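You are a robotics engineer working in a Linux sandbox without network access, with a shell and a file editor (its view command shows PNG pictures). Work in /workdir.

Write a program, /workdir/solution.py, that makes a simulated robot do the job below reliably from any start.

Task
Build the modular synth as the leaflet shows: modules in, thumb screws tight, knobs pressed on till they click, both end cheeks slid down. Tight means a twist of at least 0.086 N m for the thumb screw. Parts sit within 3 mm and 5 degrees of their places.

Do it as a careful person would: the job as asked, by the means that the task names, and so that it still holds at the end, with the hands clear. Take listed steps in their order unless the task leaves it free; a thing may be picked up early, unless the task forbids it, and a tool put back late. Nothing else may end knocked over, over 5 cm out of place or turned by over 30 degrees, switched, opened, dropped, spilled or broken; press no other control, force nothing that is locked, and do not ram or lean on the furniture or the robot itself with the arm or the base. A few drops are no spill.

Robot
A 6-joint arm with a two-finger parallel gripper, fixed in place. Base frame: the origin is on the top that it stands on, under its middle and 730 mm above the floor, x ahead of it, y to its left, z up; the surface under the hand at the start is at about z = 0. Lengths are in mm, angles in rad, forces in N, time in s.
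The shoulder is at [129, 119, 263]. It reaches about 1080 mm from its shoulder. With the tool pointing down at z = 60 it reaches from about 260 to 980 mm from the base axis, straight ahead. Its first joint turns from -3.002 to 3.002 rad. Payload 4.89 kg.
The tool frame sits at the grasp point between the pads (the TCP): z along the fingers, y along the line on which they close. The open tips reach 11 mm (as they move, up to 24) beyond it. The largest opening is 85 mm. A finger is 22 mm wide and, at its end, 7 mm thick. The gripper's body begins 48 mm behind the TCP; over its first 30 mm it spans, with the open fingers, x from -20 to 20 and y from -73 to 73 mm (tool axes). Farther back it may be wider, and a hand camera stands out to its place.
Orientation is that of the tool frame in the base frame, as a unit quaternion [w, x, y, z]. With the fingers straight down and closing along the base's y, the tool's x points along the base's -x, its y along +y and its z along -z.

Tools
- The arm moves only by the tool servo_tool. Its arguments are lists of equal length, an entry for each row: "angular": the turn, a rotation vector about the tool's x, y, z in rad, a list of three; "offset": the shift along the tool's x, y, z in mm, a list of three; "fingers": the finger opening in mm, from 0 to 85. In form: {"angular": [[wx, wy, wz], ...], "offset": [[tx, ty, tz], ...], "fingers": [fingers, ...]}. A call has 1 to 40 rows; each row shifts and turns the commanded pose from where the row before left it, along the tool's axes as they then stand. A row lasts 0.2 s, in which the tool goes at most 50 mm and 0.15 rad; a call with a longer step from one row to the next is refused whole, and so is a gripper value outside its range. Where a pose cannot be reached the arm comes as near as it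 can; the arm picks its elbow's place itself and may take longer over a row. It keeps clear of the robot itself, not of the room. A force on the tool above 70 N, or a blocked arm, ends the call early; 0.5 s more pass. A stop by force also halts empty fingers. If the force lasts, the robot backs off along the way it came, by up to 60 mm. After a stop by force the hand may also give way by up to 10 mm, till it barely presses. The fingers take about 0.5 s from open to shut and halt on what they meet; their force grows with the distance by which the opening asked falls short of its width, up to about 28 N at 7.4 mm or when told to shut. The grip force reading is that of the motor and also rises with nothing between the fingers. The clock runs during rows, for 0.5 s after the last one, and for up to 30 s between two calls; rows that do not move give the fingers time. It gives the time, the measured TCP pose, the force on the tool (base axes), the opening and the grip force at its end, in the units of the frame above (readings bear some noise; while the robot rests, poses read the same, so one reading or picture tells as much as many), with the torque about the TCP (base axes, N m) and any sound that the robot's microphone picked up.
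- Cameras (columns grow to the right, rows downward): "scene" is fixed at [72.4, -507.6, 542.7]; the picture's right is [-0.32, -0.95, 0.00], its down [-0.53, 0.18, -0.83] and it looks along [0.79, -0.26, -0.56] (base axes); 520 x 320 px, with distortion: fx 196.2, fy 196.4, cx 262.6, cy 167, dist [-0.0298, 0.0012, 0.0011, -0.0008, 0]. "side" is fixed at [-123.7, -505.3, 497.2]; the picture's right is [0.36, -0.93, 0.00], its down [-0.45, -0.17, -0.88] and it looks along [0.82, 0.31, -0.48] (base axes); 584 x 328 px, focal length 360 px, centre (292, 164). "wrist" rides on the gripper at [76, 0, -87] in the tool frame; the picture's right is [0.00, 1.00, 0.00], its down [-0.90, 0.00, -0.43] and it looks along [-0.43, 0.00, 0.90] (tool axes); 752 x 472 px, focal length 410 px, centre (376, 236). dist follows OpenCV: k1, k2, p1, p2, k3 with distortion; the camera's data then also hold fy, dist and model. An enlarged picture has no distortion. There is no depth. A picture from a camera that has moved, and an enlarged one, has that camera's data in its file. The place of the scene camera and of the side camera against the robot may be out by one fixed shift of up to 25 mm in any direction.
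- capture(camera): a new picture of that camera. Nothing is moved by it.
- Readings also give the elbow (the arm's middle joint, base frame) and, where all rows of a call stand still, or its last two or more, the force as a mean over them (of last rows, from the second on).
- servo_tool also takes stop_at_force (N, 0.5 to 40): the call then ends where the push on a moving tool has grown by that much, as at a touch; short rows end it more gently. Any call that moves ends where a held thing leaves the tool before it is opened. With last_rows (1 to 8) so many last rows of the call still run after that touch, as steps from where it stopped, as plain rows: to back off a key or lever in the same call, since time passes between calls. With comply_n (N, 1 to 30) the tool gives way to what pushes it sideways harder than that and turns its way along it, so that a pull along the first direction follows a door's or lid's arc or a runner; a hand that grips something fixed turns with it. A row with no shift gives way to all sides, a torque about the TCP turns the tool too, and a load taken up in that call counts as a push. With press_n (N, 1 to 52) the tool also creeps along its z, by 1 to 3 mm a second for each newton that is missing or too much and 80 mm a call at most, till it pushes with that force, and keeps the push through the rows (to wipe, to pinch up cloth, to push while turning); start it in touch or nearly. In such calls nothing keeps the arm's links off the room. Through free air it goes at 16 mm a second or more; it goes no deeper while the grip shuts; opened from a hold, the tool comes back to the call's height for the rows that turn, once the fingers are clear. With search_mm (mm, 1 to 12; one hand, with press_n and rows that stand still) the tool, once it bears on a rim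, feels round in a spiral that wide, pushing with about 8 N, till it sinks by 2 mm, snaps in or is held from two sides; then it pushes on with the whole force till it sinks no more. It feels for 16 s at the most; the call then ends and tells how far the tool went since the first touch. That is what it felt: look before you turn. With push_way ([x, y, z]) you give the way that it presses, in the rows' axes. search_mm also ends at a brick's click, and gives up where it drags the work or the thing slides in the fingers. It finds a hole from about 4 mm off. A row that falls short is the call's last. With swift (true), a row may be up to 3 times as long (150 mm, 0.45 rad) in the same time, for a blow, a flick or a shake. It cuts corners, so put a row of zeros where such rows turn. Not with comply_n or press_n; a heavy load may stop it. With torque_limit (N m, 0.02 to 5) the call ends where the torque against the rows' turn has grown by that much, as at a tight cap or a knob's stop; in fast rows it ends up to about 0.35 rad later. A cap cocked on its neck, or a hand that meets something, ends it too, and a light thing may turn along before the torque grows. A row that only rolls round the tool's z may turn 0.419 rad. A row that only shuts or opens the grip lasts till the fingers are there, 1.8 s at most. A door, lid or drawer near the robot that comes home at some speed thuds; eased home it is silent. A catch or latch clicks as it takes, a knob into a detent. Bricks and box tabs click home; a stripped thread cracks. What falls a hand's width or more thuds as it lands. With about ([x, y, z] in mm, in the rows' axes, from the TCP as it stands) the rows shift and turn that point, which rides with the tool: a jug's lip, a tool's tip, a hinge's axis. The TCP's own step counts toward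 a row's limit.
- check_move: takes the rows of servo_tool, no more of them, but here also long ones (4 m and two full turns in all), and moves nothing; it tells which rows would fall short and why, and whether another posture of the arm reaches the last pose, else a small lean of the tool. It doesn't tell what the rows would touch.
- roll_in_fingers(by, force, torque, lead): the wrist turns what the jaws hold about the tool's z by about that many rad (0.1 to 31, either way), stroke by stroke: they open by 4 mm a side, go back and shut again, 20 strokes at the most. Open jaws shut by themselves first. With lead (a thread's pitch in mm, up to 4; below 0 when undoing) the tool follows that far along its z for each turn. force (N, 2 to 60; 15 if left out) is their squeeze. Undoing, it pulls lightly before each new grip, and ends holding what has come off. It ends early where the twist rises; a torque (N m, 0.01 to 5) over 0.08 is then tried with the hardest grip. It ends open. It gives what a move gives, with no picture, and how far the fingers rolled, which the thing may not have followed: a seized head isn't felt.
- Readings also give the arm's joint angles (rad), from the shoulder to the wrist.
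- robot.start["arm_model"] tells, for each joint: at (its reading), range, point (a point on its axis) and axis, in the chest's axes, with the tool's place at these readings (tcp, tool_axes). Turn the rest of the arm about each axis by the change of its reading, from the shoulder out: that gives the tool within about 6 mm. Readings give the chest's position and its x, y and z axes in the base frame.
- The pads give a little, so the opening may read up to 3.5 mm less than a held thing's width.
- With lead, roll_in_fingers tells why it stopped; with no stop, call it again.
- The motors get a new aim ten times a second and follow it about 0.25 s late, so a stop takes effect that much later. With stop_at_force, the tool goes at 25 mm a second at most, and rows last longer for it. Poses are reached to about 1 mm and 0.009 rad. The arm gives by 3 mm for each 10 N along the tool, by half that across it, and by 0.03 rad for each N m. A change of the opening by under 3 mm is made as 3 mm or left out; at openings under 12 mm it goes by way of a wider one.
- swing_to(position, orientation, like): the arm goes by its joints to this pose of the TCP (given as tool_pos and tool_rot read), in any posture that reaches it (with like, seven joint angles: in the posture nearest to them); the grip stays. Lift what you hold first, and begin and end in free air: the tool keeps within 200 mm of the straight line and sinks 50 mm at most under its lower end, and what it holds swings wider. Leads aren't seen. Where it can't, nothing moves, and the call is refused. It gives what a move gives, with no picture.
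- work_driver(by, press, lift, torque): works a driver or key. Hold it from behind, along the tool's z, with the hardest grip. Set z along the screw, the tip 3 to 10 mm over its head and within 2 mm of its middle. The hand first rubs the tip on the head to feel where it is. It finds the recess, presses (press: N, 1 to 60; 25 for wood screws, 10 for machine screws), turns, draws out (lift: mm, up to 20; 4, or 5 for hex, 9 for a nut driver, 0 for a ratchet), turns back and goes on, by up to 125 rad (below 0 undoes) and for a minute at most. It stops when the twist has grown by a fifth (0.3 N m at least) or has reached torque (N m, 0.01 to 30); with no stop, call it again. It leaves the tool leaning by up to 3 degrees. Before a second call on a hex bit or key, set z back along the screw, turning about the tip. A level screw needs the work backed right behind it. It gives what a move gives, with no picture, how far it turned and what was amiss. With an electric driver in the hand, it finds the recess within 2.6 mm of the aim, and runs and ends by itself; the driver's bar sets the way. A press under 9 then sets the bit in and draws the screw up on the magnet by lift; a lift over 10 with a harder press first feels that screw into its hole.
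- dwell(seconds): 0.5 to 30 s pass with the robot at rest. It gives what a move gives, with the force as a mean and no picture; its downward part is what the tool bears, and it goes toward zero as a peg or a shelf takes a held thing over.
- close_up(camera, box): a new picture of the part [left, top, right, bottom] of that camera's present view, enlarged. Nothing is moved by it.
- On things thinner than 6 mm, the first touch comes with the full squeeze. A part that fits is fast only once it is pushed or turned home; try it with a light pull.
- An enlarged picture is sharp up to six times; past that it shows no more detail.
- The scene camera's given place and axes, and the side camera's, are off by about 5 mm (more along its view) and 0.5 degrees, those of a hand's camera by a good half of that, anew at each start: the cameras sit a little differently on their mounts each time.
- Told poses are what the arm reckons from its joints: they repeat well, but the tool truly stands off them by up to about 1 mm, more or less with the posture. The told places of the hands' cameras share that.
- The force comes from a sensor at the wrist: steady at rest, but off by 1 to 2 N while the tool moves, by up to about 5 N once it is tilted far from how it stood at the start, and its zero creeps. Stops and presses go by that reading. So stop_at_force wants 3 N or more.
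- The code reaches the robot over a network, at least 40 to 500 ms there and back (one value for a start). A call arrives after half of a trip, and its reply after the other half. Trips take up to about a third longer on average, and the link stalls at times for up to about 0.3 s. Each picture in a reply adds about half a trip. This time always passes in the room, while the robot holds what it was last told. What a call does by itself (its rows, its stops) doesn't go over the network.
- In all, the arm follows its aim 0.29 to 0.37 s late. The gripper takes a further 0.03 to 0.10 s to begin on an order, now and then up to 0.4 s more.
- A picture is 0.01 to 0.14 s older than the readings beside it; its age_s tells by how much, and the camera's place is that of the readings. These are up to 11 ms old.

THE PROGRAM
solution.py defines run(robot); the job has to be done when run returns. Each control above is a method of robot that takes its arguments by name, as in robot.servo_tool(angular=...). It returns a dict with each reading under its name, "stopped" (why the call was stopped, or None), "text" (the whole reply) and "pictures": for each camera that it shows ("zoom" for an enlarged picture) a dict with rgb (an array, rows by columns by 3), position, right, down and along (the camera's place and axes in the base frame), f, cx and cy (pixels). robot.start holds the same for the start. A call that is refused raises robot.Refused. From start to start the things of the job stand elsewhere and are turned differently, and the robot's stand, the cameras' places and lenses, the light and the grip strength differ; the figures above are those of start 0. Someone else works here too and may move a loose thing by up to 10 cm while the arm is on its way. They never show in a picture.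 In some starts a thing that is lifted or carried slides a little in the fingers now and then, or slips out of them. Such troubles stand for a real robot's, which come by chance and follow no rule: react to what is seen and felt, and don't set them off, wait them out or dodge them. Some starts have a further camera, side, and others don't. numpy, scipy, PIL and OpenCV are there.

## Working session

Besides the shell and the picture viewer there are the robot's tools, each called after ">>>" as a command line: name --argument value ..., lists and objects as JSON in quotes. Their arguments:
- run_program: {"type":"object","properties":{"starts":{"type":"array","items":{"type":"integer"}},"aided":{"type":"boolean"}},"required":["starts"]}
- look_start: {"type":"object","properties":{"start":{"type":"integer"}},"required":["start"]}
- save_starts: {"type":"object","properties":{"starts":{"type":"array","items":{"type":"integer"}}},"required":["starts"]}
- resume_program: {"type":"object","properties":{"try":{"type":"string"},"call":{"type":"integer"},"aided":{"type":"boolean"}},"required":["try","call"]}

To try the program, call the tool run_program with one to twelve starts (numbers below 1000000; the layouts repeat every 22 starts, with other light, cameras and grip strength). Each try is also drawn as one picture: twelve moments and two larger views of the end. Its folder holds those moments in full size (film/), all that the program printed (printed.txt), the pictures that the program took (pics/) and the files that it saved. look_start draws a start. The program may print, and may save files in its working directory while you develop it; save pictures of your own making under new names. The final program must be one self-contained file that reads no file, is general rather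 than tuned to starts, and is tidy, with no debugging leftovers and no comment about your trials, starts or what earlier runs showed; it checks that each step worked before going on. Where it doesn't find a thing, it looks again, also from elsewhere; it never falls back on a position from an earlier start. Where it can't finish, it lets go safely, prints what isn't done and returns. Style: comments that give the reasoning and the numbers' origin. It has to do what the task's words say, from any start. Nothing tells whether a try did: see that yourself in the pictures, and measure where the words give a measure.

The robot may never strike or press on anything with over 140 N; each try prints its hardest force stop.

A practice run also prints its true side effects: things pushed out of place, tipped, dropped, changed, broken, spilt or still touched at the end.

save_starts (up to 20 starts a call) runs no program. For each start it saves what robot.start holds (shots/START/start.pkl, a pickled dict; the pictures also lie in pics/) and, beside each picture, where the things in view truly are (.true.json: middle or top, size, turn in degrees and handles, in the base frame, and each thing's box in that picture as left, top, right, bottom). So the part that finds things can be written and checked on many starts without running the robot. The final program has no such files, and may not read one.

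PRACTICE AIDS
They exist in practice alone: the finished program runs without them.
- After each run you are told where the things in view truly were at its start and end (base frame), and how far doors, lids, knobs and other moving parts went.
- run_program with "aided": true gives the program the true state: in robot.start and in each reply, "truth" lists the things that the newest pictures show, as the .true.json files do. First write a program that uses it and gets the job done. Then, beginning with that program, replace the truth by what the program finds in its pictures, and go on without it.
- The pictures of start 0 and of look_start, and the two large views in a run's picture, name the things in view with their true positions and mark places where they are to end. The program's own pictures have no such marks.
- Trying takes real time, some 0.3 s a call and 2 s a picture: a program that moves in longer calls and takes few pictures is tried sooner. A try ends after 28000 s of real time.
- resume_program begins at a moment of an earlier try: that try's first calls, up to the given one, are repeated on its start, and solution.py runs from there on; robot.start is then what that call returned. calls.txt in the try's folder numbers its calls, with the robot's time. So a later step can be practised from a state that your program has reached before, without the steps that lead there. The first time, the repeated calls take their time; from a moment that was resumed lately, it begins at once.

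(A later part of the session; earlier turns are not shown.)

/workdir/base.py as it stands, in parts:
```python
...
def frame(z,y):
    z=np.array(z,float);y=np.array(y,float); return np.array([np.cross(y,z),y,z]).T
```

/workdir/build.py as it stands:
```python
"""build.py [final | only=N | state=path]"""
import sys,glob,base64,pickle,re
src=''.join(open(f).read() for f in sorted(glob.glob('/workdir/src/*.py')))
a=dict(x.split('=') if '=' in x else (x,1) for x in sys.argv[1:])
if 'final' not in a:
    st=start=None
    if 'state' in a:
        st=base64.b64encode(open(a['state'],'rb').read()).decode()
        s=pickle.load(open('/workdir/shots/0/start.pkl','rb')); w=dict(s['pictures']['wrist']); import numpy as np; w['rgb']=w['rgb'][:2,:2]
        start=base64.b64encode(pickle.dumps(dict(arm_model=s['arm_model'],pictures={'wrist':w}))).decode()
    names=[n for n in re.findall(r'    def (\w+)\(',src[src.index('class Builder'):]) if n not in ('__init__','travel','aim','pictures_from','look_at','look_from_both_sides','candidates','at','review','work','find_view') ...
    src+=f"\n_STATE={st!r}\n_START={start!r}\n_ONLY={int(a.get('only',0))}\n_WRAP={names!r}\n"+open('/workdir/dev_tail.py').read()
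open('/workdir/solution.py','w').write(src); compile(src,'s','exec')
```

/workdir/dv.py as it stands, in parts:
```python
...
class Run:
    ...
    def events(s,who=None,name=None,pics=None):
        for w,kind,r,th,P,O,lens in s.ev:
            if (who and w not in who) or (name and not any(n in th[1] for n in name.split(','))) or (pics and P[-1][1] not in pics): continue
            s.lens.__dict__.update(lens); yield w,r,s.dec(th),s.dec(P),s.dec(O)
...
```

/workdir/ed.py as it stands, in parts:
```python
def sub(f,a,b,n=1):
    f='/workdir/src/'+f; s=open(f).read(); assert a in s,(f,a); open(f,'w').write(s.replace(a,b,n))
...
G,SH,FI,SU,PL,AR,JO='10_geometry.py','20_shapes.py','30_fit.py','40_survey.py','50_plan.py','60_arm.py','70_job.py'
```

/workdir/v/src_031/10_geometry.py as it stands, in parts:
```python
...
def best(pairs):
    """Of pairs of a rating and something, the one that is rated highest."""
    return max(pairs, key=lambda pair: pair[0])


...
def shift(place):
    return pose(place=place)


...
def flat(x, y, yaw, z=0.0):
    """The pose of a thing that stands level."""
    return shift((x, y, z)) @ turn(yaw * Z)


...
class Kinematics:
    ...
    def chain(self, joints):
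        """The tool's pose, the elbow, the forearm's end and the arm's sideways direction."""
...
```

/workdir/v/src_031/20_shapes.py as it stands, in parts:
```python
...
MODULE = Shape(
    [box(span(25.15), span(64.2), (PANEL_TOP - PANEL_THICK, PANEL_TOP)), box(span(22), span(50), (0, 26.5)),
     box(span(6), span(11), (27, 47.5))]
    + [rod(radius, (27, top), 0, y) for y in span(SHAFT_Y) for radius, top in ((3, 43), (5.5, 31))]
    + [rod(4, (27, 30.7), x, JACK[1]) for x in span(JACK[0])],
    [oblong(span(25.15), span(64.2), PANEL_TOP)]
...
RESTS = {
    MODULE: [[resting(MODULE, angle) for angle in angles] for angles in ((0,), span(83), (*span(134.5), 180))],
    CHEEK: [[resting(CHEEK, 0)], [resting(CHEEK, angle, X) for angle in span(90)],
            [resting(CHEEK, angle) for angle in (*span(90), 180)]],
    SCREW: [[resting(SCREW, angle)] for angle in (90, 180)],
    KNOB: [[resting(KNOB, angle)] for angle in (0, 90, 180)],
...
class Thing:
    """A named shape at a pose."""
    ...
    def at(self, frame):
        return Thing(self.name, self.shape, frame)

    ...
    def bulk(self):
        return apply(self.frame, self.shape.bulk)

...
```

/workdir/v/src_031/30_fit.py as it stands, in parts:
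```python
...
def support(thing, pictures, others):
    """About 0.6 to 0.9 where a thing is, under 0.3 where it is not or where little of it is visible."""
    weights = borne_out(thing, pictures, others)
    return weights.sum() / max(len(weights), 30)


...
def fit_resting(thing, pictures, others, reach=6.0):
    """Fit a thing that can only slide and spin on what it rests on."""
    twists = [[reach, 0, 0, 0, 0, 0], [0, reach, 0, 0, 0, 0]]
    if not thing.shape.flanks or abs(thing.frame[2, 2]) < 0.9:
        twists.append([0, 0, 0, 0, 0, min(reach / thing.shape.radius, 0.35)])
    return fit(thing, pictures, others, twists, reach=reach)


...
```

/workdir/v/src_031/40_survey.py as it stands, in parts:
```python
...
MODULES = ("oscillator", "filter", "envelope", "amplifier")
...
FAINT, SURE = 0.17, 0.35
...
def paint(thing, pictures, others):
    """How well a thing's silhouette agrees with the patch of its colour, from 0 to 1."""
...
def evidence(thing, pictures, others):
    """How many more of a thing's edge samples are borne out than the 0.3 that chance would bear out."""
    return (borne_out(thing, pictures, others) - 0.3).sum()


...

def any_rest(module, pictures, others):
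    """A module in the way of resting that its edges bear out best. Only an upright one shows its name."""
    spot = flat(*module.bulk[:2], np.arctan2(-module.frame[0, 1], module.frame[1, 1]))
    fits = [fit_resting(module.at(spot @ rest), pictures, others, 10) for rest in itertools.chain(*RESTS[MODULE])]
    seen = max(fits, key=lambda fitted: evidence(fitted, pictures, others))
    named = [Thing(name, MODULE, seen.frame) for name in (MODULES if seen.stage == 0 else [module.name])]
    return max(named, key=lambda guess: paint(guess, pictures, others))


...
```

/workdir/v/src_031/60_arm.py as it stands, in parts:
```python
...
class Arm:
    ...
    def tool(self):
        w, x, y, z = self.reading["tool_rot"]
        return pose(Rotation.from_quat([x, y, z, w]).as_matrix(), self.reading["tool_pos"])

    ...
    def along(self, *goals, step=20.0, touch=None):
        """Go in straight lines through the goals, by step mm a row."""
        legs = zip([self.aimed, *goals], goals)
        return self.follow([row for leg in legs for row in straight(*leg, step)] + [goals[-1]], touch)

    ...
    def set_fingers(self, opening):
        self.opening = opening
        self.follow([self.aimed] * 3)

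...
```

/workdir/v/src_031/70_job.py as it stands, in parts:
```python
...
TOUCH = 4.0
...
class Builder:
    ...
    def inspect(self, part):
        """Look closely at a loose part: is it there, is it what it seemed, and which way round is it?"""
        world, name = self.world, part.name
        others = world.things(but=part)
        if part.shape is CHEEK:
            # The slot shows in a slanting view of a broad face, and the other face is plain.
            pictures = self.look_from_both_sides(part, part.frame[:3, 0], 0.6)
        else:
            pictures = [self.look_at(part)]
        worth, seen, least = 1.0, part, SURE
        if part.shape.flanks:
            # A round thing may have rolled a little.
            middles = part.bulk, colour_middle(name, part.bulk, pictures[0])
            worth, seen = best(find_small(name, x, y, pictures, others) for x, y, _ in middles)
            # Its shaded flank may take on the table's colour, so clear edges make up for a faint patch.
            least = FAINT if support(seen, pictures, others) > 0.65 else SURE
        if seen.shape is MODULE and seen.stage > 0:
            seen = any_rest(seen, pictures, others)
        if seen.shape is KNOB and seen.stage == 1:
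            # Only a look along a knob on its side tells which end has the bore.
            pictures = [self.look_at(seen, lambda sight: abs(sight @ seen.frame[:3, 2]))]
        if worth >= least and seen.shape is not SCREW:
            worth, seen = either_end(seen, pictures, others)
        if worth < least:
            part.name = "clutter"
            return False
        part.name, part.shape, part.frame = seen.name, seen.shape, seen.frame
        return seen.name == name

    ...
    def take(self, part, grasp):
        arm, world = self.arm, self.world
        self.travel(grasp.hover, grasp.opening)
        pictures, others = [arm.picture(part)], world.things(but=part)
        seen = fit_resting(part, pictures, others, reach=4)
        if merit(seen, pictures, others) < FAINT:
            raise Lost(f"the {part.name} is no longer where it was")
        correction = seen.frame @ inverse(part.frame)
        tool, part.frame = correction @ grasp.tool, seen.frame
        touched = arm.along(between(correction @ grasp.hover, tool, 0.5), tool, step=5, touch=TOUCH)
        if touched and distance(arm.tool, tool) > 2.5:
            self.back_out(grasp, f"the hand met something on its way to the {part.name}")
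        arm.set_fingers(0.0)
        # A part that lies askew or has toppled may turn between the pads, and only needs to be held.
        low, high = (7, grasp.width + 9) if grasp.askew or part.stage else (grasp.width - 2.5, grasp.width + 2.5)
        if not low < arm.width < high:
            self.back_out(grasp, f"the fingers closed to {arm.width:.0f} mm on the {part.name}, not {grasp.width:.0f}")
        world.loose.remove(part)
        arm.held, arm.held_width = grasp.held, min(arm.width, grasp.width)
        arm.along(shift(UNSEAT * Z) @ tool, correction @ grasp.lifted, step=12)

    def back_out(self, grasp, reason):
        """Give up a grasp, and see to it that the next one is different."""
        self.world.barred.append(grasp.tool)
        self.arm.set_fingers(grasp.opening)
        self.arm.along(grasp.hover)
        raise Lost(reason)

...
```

```bash
cd /workdir && cat dv.py | head -60; cat > /tmp/q.py <<'E'
from dv import *
import glob
rows=[]
for d in sorted(glob.glob('runs/03[01]_start*')):
    R=Run(d[5:])
    for w,r,th,P,O in R.events(who=['either']):
        if th.shape is MODULE:
            ps=[paint(Thing(n,MODULE,th.frame),P[-1:],O) for n in MODULES]; i=MODULES.index(th.name)
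            rows.append((r,support(th,P[-1:],O),ps[i],max(ps[:i]+ps[i+1:]),th.name,d[5:],P[-1].index,th.stage))
rows.sort()
for r in rows[:14]: print(*[f'{x:.2f}' if isinstance(x,float) else x for x in r])
print(len(rows),'max other',sorted(round(float(r[3]),2) for r in rows)[-8:])
E
./py /tmp/q.py
```

```text
import glob,pickle,time,sys
exec(''.join(open(f).read() for f in sorted(glob.glob('/workdir/src/*.py'))))
np.set_printoptions(precision=2,suppress=True,linewidth=200)
def load(s):
    m,tr,log=pickle.load(open(f'/workdir/data/log{s}.pkl','rb')); mount=Lens(); seen=[]
    for l in log:
        if l['name'][0]!='g':
            l['P']=Picture(l['pic'],mount,l['tool'],l['w']); l['P'].rgb=l['pic']['rgb']
    for l in log[:8]:
        for t in l['truth']:
            if true_thing(t) and not any(t['name']==o['name'] and t['centre']==o['centre'] for o in seen): seen.append(t)
    return mount,log,seen
def true_thing(t):
    n=t['name']; x,y,z=t['centre']; yaw=t['yaw']*DEG
    if 'skiff' in n: return Thing('skiff',SKIFF,flat(x,y,yaw))
    if 'module' in n: return Thing(n.split()[0],MODULE,flat(x,y,yaw,26. if z>45 else 0))
    if 'cheek' in n: return Thing('cheek',CHEEK,flat(x,y,yaw))
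    if 'knob' in n: return Thing(n,KNOB,flat(x,y,0,0 if z<12 else z-8.5))
    if 'screw' in n: return Thing('screw',SCREW,flat(x,y,0,z-12) if z>12 else flat(x,y,yaw,8)@turn(np.pi/2*Y)@shift(-12*Z))
def overlay(P,things,others=(),k=2,crop=True):
    im=cv2.resize(P.rgb[...,::-1].copy(),None,fx=k,fy=k,interpolation=cv2.INTER_CUBIC); allp=[]
    for th in things:
        tr=Trace(th,P,others,1.)
        if not len(tr.points): continue
        pl,w=tr.nearest(np.zeros(len(tr.points)),2*tr.noise)
        for p,ww in zip(P.project(tr.points)-.5,w):
            q=(p+.5)*k-.5; allp.append(q); cv2.circle(im,(int(q[0]*16),int(q[1]*16)),20,(0,255,0) if ww>.4 else (255,0,255),-1,cv2.LINE_AA,4)
    if crop and allp:
        a=np.maximum(np.min(allp,0)-25,0).astype(int); b=(np.max(allp,0)+25).astype(int); im=im[a[1]:b[1],a[0]:b[0]]
    return im
def sheet(ims,n,w,h,out='/workdir/v/a.png'):
    M=np.zeros((h*((len(ims)+n-1)//n),w*n,3),np.uint8)
    for i,im in enumerate(ims):
        s=min(w/im.shape[1],h/im.shape[0]); im=cv2.resize(im,(max(1,int(im.shape[1]*s)),max(1,int(im.shape[0]*s))),interpolation=cv2.INTER_AREA)
        M[i//n*h:i//n*h+im.shape[0],i%n*w:i%n*w+im.shape[1]]=im
    cv2.imwrite(out,M)
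def err(m): return np.r_[m.error[:3,3],Rotation.from_matrix(m.error[:3,:3]).as_rotvec()/DEG]
import json,os
SHP=dict(SKIFF=SKIFF, MODULE=MODULE, CHEEK=CHEEK, SCREW=SCREW, KNOB=KNOB, STRIP=STRIP, LEAFLET=LEAFLET, **{f'sk{i}': skiff_with(i) for i in range(5)})
class Run:
    def __init__(s,d):
        s.d=d if '/' in d else 'runs/'+d; s.files=[f for f in sorted(glob.glob(s.d+'/pics/*.png'),key=lambda f:int(os.path.basename(f).split('_')[0])) if not os.path.basename(f).startswith('000_')]
        s.ev=pickle.load(open(s.d+'/events.pkl','rb')); s.lens=Lens()
        import re; n=int(re.findall(r'^ *\d+ p(\d+)',open(s.d+'/log.txt').read(),re.M)[-1]); s.files=s.files[max(len(s.files)-n,0):]
    def dec(s,o):
        if isinstance(o,tuple) and o[0]=='T': return Thing(o[1],SHP.get(o[2]),o[3])
        if isinstance(o,tuple) and o[0]=='P':
            f=s.files[o[1]-1]; j=json.load(open(f[:-3]+'json')); j['rgb']=cv2.imread(f)[...,::-1].copy()
            P=Picture(j,s.lens,o[2],o[3],*s.dec(o[4])); P.rgb=j['rgb']; P.index=o[1]; return P
        if isinstance(o,list): return [s.dec(x) for x in o]
        return o
    def events(s,who=None,name=None,pics=None):
        for w,kind,r,th,P,O,lens in s.ev:
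            if (who and w not in who) or (name and not any(n in th[1] for n in name.split(','))) or (pics and P[-1][1] not in pics): continue
            s.lens.__dict__.update(lens); yield w,r,s.dec(th),s.dec(P),s.dec(O)
def label(im,t,h=300):
    im=cv2.resize(im,None,fx=h/im.shape[0],fy=h/im.shape[0],interpolation=cv2.INTER_AREA) if im.shape[0]>h else im.copy()
    cv2.putText(im,t,(3,16),0,.5,(0,0,0),3); cv2.putText(im,t,(3,16),0,.5,(255,255,255),1); return im
0.30 0.79 0.37 0.21 filter 031_start83 36 0
0.35 0.71 0.49 0.10 amplifier 030_start72 50 0
0.35 0.66 0.53 0.07 filter 031_start82 34 0
0.36 0.72 0.50 0.07 amplifier 030_start74 46 0
0.37 0.68 0.54 0.09 amplifier 031_start82 46 0
0.40 0.63 0.63 0.06 filter 030_start74 22 0
0.41 0.75 0.55 0.06 filter 031_start83 34 0
0.41 0.76 0.54 0.08 envelope 031_start83 64 0
0.43 0.76 0.56 0.15 filter 031_start83 46 0
0.44 0.70 0.62 0.06 filter 030_start72 34 0
0.44 0.71 0.61 0.07 envelope 030_start72 44 0
0.44 0.80 0.56 0.07 envelope 031_start83 52 0
0.47 0.75 0.62 0.06 amplifier 031_start89 48 0
0.47 0.73 0.65 0.09 filter 030_start72 36 0
113 max other [0.12, 0.12, 0.12, 0.12, 0.13, 0.14, 0.15, 0.21]
```

```bash
cd /workdir && grep -h -B1 -E -- '-> (True|False) <(clutter|cheek|oscillator|filter|envelope|amplifier)' runs/02[3-9]_start*/log.txt runs/03*_start*/log.txt | grep -A1 'either_end' | grep -v '^--' | paste - - | sed -e 's/  */ /g' | awk '{for(i=1;i<=NF;i++) if($i=="either_end") print $(i+1), $0}' | grep -v 'knob' | sort -n | head -24 | cut -c1-230
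```

```text
0.00  88 p39 231 either_end 0.00 <oscillator [819.2 140.3 20.9] yaw -91.1 z[-0.01, -0.71, -0.7]> stage 2	 88 p39 231 -> False <clutter [825.9 148.1 20.9] yaw -89.9 z[0.0, -0.71, -0.7]> 
0.09  142 p61 348 either_end 0.09 <oscillator [ 260.5 -525.1 20.9] yaw 80.6 z[-0.12, -0.7, -0.7]> stage 2	 142 p61 348 -> False <clutter [ 258. -525.3 20.9] yaw -108.4 z[-0.23, -0.68, -0.7]> 
0.09  91 p36 256 either_end 0.09 <filter [ 297. -543.2 20.9] yaw -101.0 z[-0.14, -0.7, -0.7]> stage 2	 91 p36 256 -> False <clutter [ 298.3 -545.4 20.9] yaw -105.9 z[-0.2, -0.69, -0.7]> 
0.14  108 p48 246 either_end 0.14 <oscillator [ 904.2 -163.8 20.9] yaw -9.9 z[0.7, -0.12, -0.7]> stage 2	 108 p48 246 -> False <clutter [ 905.5 -161.2 20.9] yaw -10.1 z[0.7, -0.12, -0.7]> 
0.16  146 p59 430 either_end 0.16 <filter [ 947.7 -140.9 20.9] yaw -9.9 z[0.7, -0.12, -0.7]> stage 2	 146 p59 430 -> False <clutter [ 945.6 -141. 20.9] yaw -8.5 z[0.71, -0.11, -0.7]> 
0.17  176 p74 447 either_end 0.17 <oscillator [574.4 -13.9 24.7] yaw -2.5 z[0.99, -0.04, 0.12]> stage 1	 176 p74 447 -> False <clutter [567.8 -20.5 24.7] yaw 178.0 z[0.99, -0.04, 0.12]> 
0.18  213 p91 698 either_end 0.18 <filter [ 956.6 -139.2 24.7] yaw -11.9 z[0.97, -0.2, 0.12]> stage 1	 213 p91 698 -> False <clutter [ 959.7 -138.2 24.7] yaw 163.8 z[0.95, -0.28, 0.12]> 
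0.22  636 p194 2134 either_end 0.22 <cheek [ 839. -503.4 27.6] yaw -178.0> stage 0	 636 p194 2134 -> False <clutter [ 837.6 -505. 27.6] yaw -177.4> 
0.26  112 p46 324 either_end 0.26 <filter [ 909.6 -225.7 24.7] yaw -17.4 z[0.95, -0.3, 0.12]> stage 1	 112 p46 324 -> False <clutter [ 916.8 -224.5 24.7] yaw 159.3 z[0.93, -0.35, 0.12]> 
0.27  74 p35 145 either_end 0.27 <oscillator [517.5 -70.5 23.8] yaw -21.3> stage 0	 74 p35 145 -> False <clutter [515.1 -69.9 23.8] yaw 158.6> 
0.27  922 p323 2765 either_end 0.27 <cheek [ 830.2 -221.8 28. ] yaw 163.1> stage 0	 922 p323 2765 -> False <clutter [ 830.4 -224.8 28. ] yaw 163.2> 
0.28  640 p196 2149 either_end 0.28 <cheek [ 839.2 -503.5 28. ] yaw -177.9> stage 0	 640 p196 2149 -> False <clutter [ 837.8 -504.4 28. ] yaw 2.7> 
0.30  90 p36 238 either_end 0.30 <filter [ 380. -200. 23.8] yaw 152.4> stage 0	 90 p36 238 -> False <clutter [ 379.9 -200.2 23.8] yaw 152.2> 
0.31  564 p181 2002 either_end 0.31 <cheek [ 395.4 -546.9 28. ] yaw 133.8> stage 0	 564 p181 2002 -> False <clutter [ 393.3 -547.4 28. ] yaw 134.2> 
0.31  978 p348 2886 either_end 0.31 <cheek [ 832.9 -223.3 28. ] yaw 162.8> stage 0	 978 p348 2886 -> False <clutter [ 834.1 -225.8 28. ] yaw 162.0> 
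0.32  770 p252 2442 either_end 0.32 <cheek [ 827.8 -222.1 28. ] yaw 164.4> stage 0	 770 p252 2442 -> False <clutter [ 826.7 -223.6 28. ] yaw 164.8> 
0.32  818 p275 2542 either_end 0.32 <cheek [ 827.7 -221.9 28. ] yaw 164.4> stage 0	 818 p275 2542 -> False <clutter [ 827.5 -224. 28. ] yaw 164.2> 
0.32  843 p287 2592 either_end 0.32 <cheek [ 827.7 -221.8 28. ] yaw 164.3> stage 0	 843 p287 2592 -> False <clutter [ 828.5 -223.2 28. ] yaw 163.9> 
0.33  319 p142 853 either_end 0.33 <oscillator [ 252.2 -552.2 23.8] yaw -99.7> stage 0	 319 p142 853 -> False <clutter [ 255.8 -549.8 23.7] yaw 80.3> 
0.33  589 p193 2054 either_end 0.33 <cheek [ 395.4 -546.8 28. ] yaw 133.8> stage 0	 589 p193 2054 -> False <clutter [ 393.5 -547.5 28. ] yaw 134.3> 
0.33  714 p227 2320 either_end 0.33 <cheek [ 824.7 -221.1 28. ] yaw 165.0> stage 0	 714 p227 2320 -> False <clutter [ 824.6 -223. 28. ] yaw 164.9> 
0.33  899 p312 2716 either_end 0.33 <cheek [ 830.2 -222.5 28. ] yaw 163.7> stage 0	 899 p312 2716 -> False <clutter [ 829.6 -223.6 28. ] yaw 163.8> 
0.34  461 p137 1705 either_end 0.34 <cheek [ 909.3 -243.9 28. ] yaw 18.9> stage 0	 461 p137 1705 -> False <clutter [ 908.5 -244.4 28. ] yaw 19.1> 
0.34  539 p169 1950 either_end 0.34 <cheek [ 395.3 -547. 28. ] yaw 133.8> stage 0	 539 p169 1950 -> False <clutter [ 393.1 -547.3 28. ] yaw 134.9> 
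```

```bash
cd /workdir && cat ed.py && cat > /tmp/e.py <<'E'
from ed import *
sub(JO,'''        worth, seen, least = 1.0, part, SURE
''','''        # Nothing else on the table looks like an upright module or cheek, so a dull one will do.
        worth, seen, least = 1.0, part, SURE if part.stage else (FAINT + SURE) / 2
''')
sub(JO,'''        if seen.shape is MODULE and seen.stage > 0:
            seen = any_rest(seen, pictures, others)
''','''        if seen.shape is MODULE:
            seen = identify(seen, pictures, others)
''')
sub(SU,'''def any_rest(module, pictures, others):
    """A module in the way of resting that its edges bear out best. Only an upright one shows its name."""
    spot = flat(*module.bulk[:2], np.arctan2(-module.frame[0, 1], module.frame[1, 1]))
    fits = [fit_resting(module.at(spot @ rest), pictures, others, 10) for rest in itertools.chain(*RESTS[MODULE])]
    seen = max(fits, key=lambda fitted: evidence(fitted, pictures, others))
    named = [Thing(name, MODULE, seen.frame) for name in (MODULES if seen.stage == 0 else [module.name])]
''','''def identify(module, pictures, others):
    """A module in the way of resting that its edges bear out best. Only an upright one shows its name."""
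    if module.stage > 0:
        spot = flat(*module.bulk[:2], np.arctan2(-module.frame[0, 1], module.frame[1, 1]))
        fits = [fit_resting(module.at(spot @ rest), pictures, others, 10) for rest in itertools.chain(*RESTS[MODULE])]
        module = max(fits, key=lambda fitted: evidence(fitted, pictures, others))
    named = [Thing(name, MODULE, module.frame) for name in (MODULES if module.stage == 0 else [module.name])]
''')
sub(JO,'''            self.back_out(grasp, f"the hand met something on its way to the {part.name}")
        arm.set_fingers(0.0)
''','''            self.back_out(grasp, f"the hand met something on its way to the {part.name}")
        if part.shape.flanks and abs(tool[2, 1]) > 0.2:
            # The upper finger of a rolled hand gets a hold on a low part only if the lower one is on the table.
            arm.along(shift(-4 * Z) @ tool, step=1.5, touch=TOUCH)
        arm.set_fingers(0.0)
''')
E
./py /tmp/e.py && grep -n any_rest src/*.py; cat t33.py | head -20; ./py lint.py | head
```

```text
def sub(f,a,b,n=1):
    f='/workdir/src/'+f; s=open(f).read(); assert a in s,(f,a); open(f,'w').write(s.replace(a,b,n))
def cut(f,a,b,new):
    f='/workdir/src/'+f; s=open(f).read(); i=s.index(a); j=s.index(b,i) if b else len(s); open(f,'w').write(s[:i]+new+s[j:])
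G,SH,FI,SU,PL,AR,JO='10_geometry.py','20_shapes.py','30_fit.py','40_survey.py','50_plan.py','60_arm.py','70_job.py'
from t22 import *
seats=list_seats()
b=restore('runs/027_start50/state_0271_build.pkl'); W=b.world; seats=b.seats; seat=seats[7]; W.loose=[p for p in W.loose if p.name!='screw']
rng=np.random.default_rng(1); sk=W.skiff.frame; n=0
while n<int(sys.argv[1]):
    name=rng.choice(['screw','red knob']); shape=SH(name); rest=RESTS[shape][rng.integers(len(RESTS[shape]))][0]
    k=7 if name=='screw' else int(rng.integers(8,16)); W.filled=seats[:k]; seat=seats[k]; name=seat.name
    x,y,_=apply(sk,(rng.uniform(-100,100),rng.uniform(-60,60),0)); loose=list(W.loose); W.loose=[p for p in loose if p.name!=name]
    part=Thing(name,shape,flat(x,y,rng.uniform(0,6.3),floor_at(x,y,W.things()))@rest)
    gap=min(o.gap(part.points[part.points[:,2]>55.5]).min() for o in W.things())
    if 0<gap<3:
        n+=1; W.loose.insert(0,part); t0=time.time(); p0=apply(inverse(sk),part.middle); st=part.stage; f0=part.frame; W.caution=1; r=solve(W,part,seat,seats)
        if 'FAIL' in r: W.caution=.4; r+=' '+solve(W,part,seat,seats)
        print(seat.label,p0,st,r,f'{time.time()-t0:.0f}s',flush=True)
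    W.loose=loose
shadow x flat
shadow y flat
shadow z flat
shadow angle heading
shadow radius solve
shadow radius rod
shadow x rod
shadow y rod
shadow z oblong
shadow radius circle
```

```bash
cd /workdir && ./py lint.py | grep -v 'shadow\|mask'; ./py t7.py 3 2>&1 | tail -3; python build.py && rm -rf v/src_032 && cp -r src v/src_032
```

```text
never used run
120 2157
3 osc:0 fil:24 env:0 amp:0 scr:35>54 scr:24>54 scr:24e>54 scr:54e>54 red:0 red:0 yel:0 yel:35 blu:6 blu:12 whi:45 whi:0 che:35a>0 che:0 19
```

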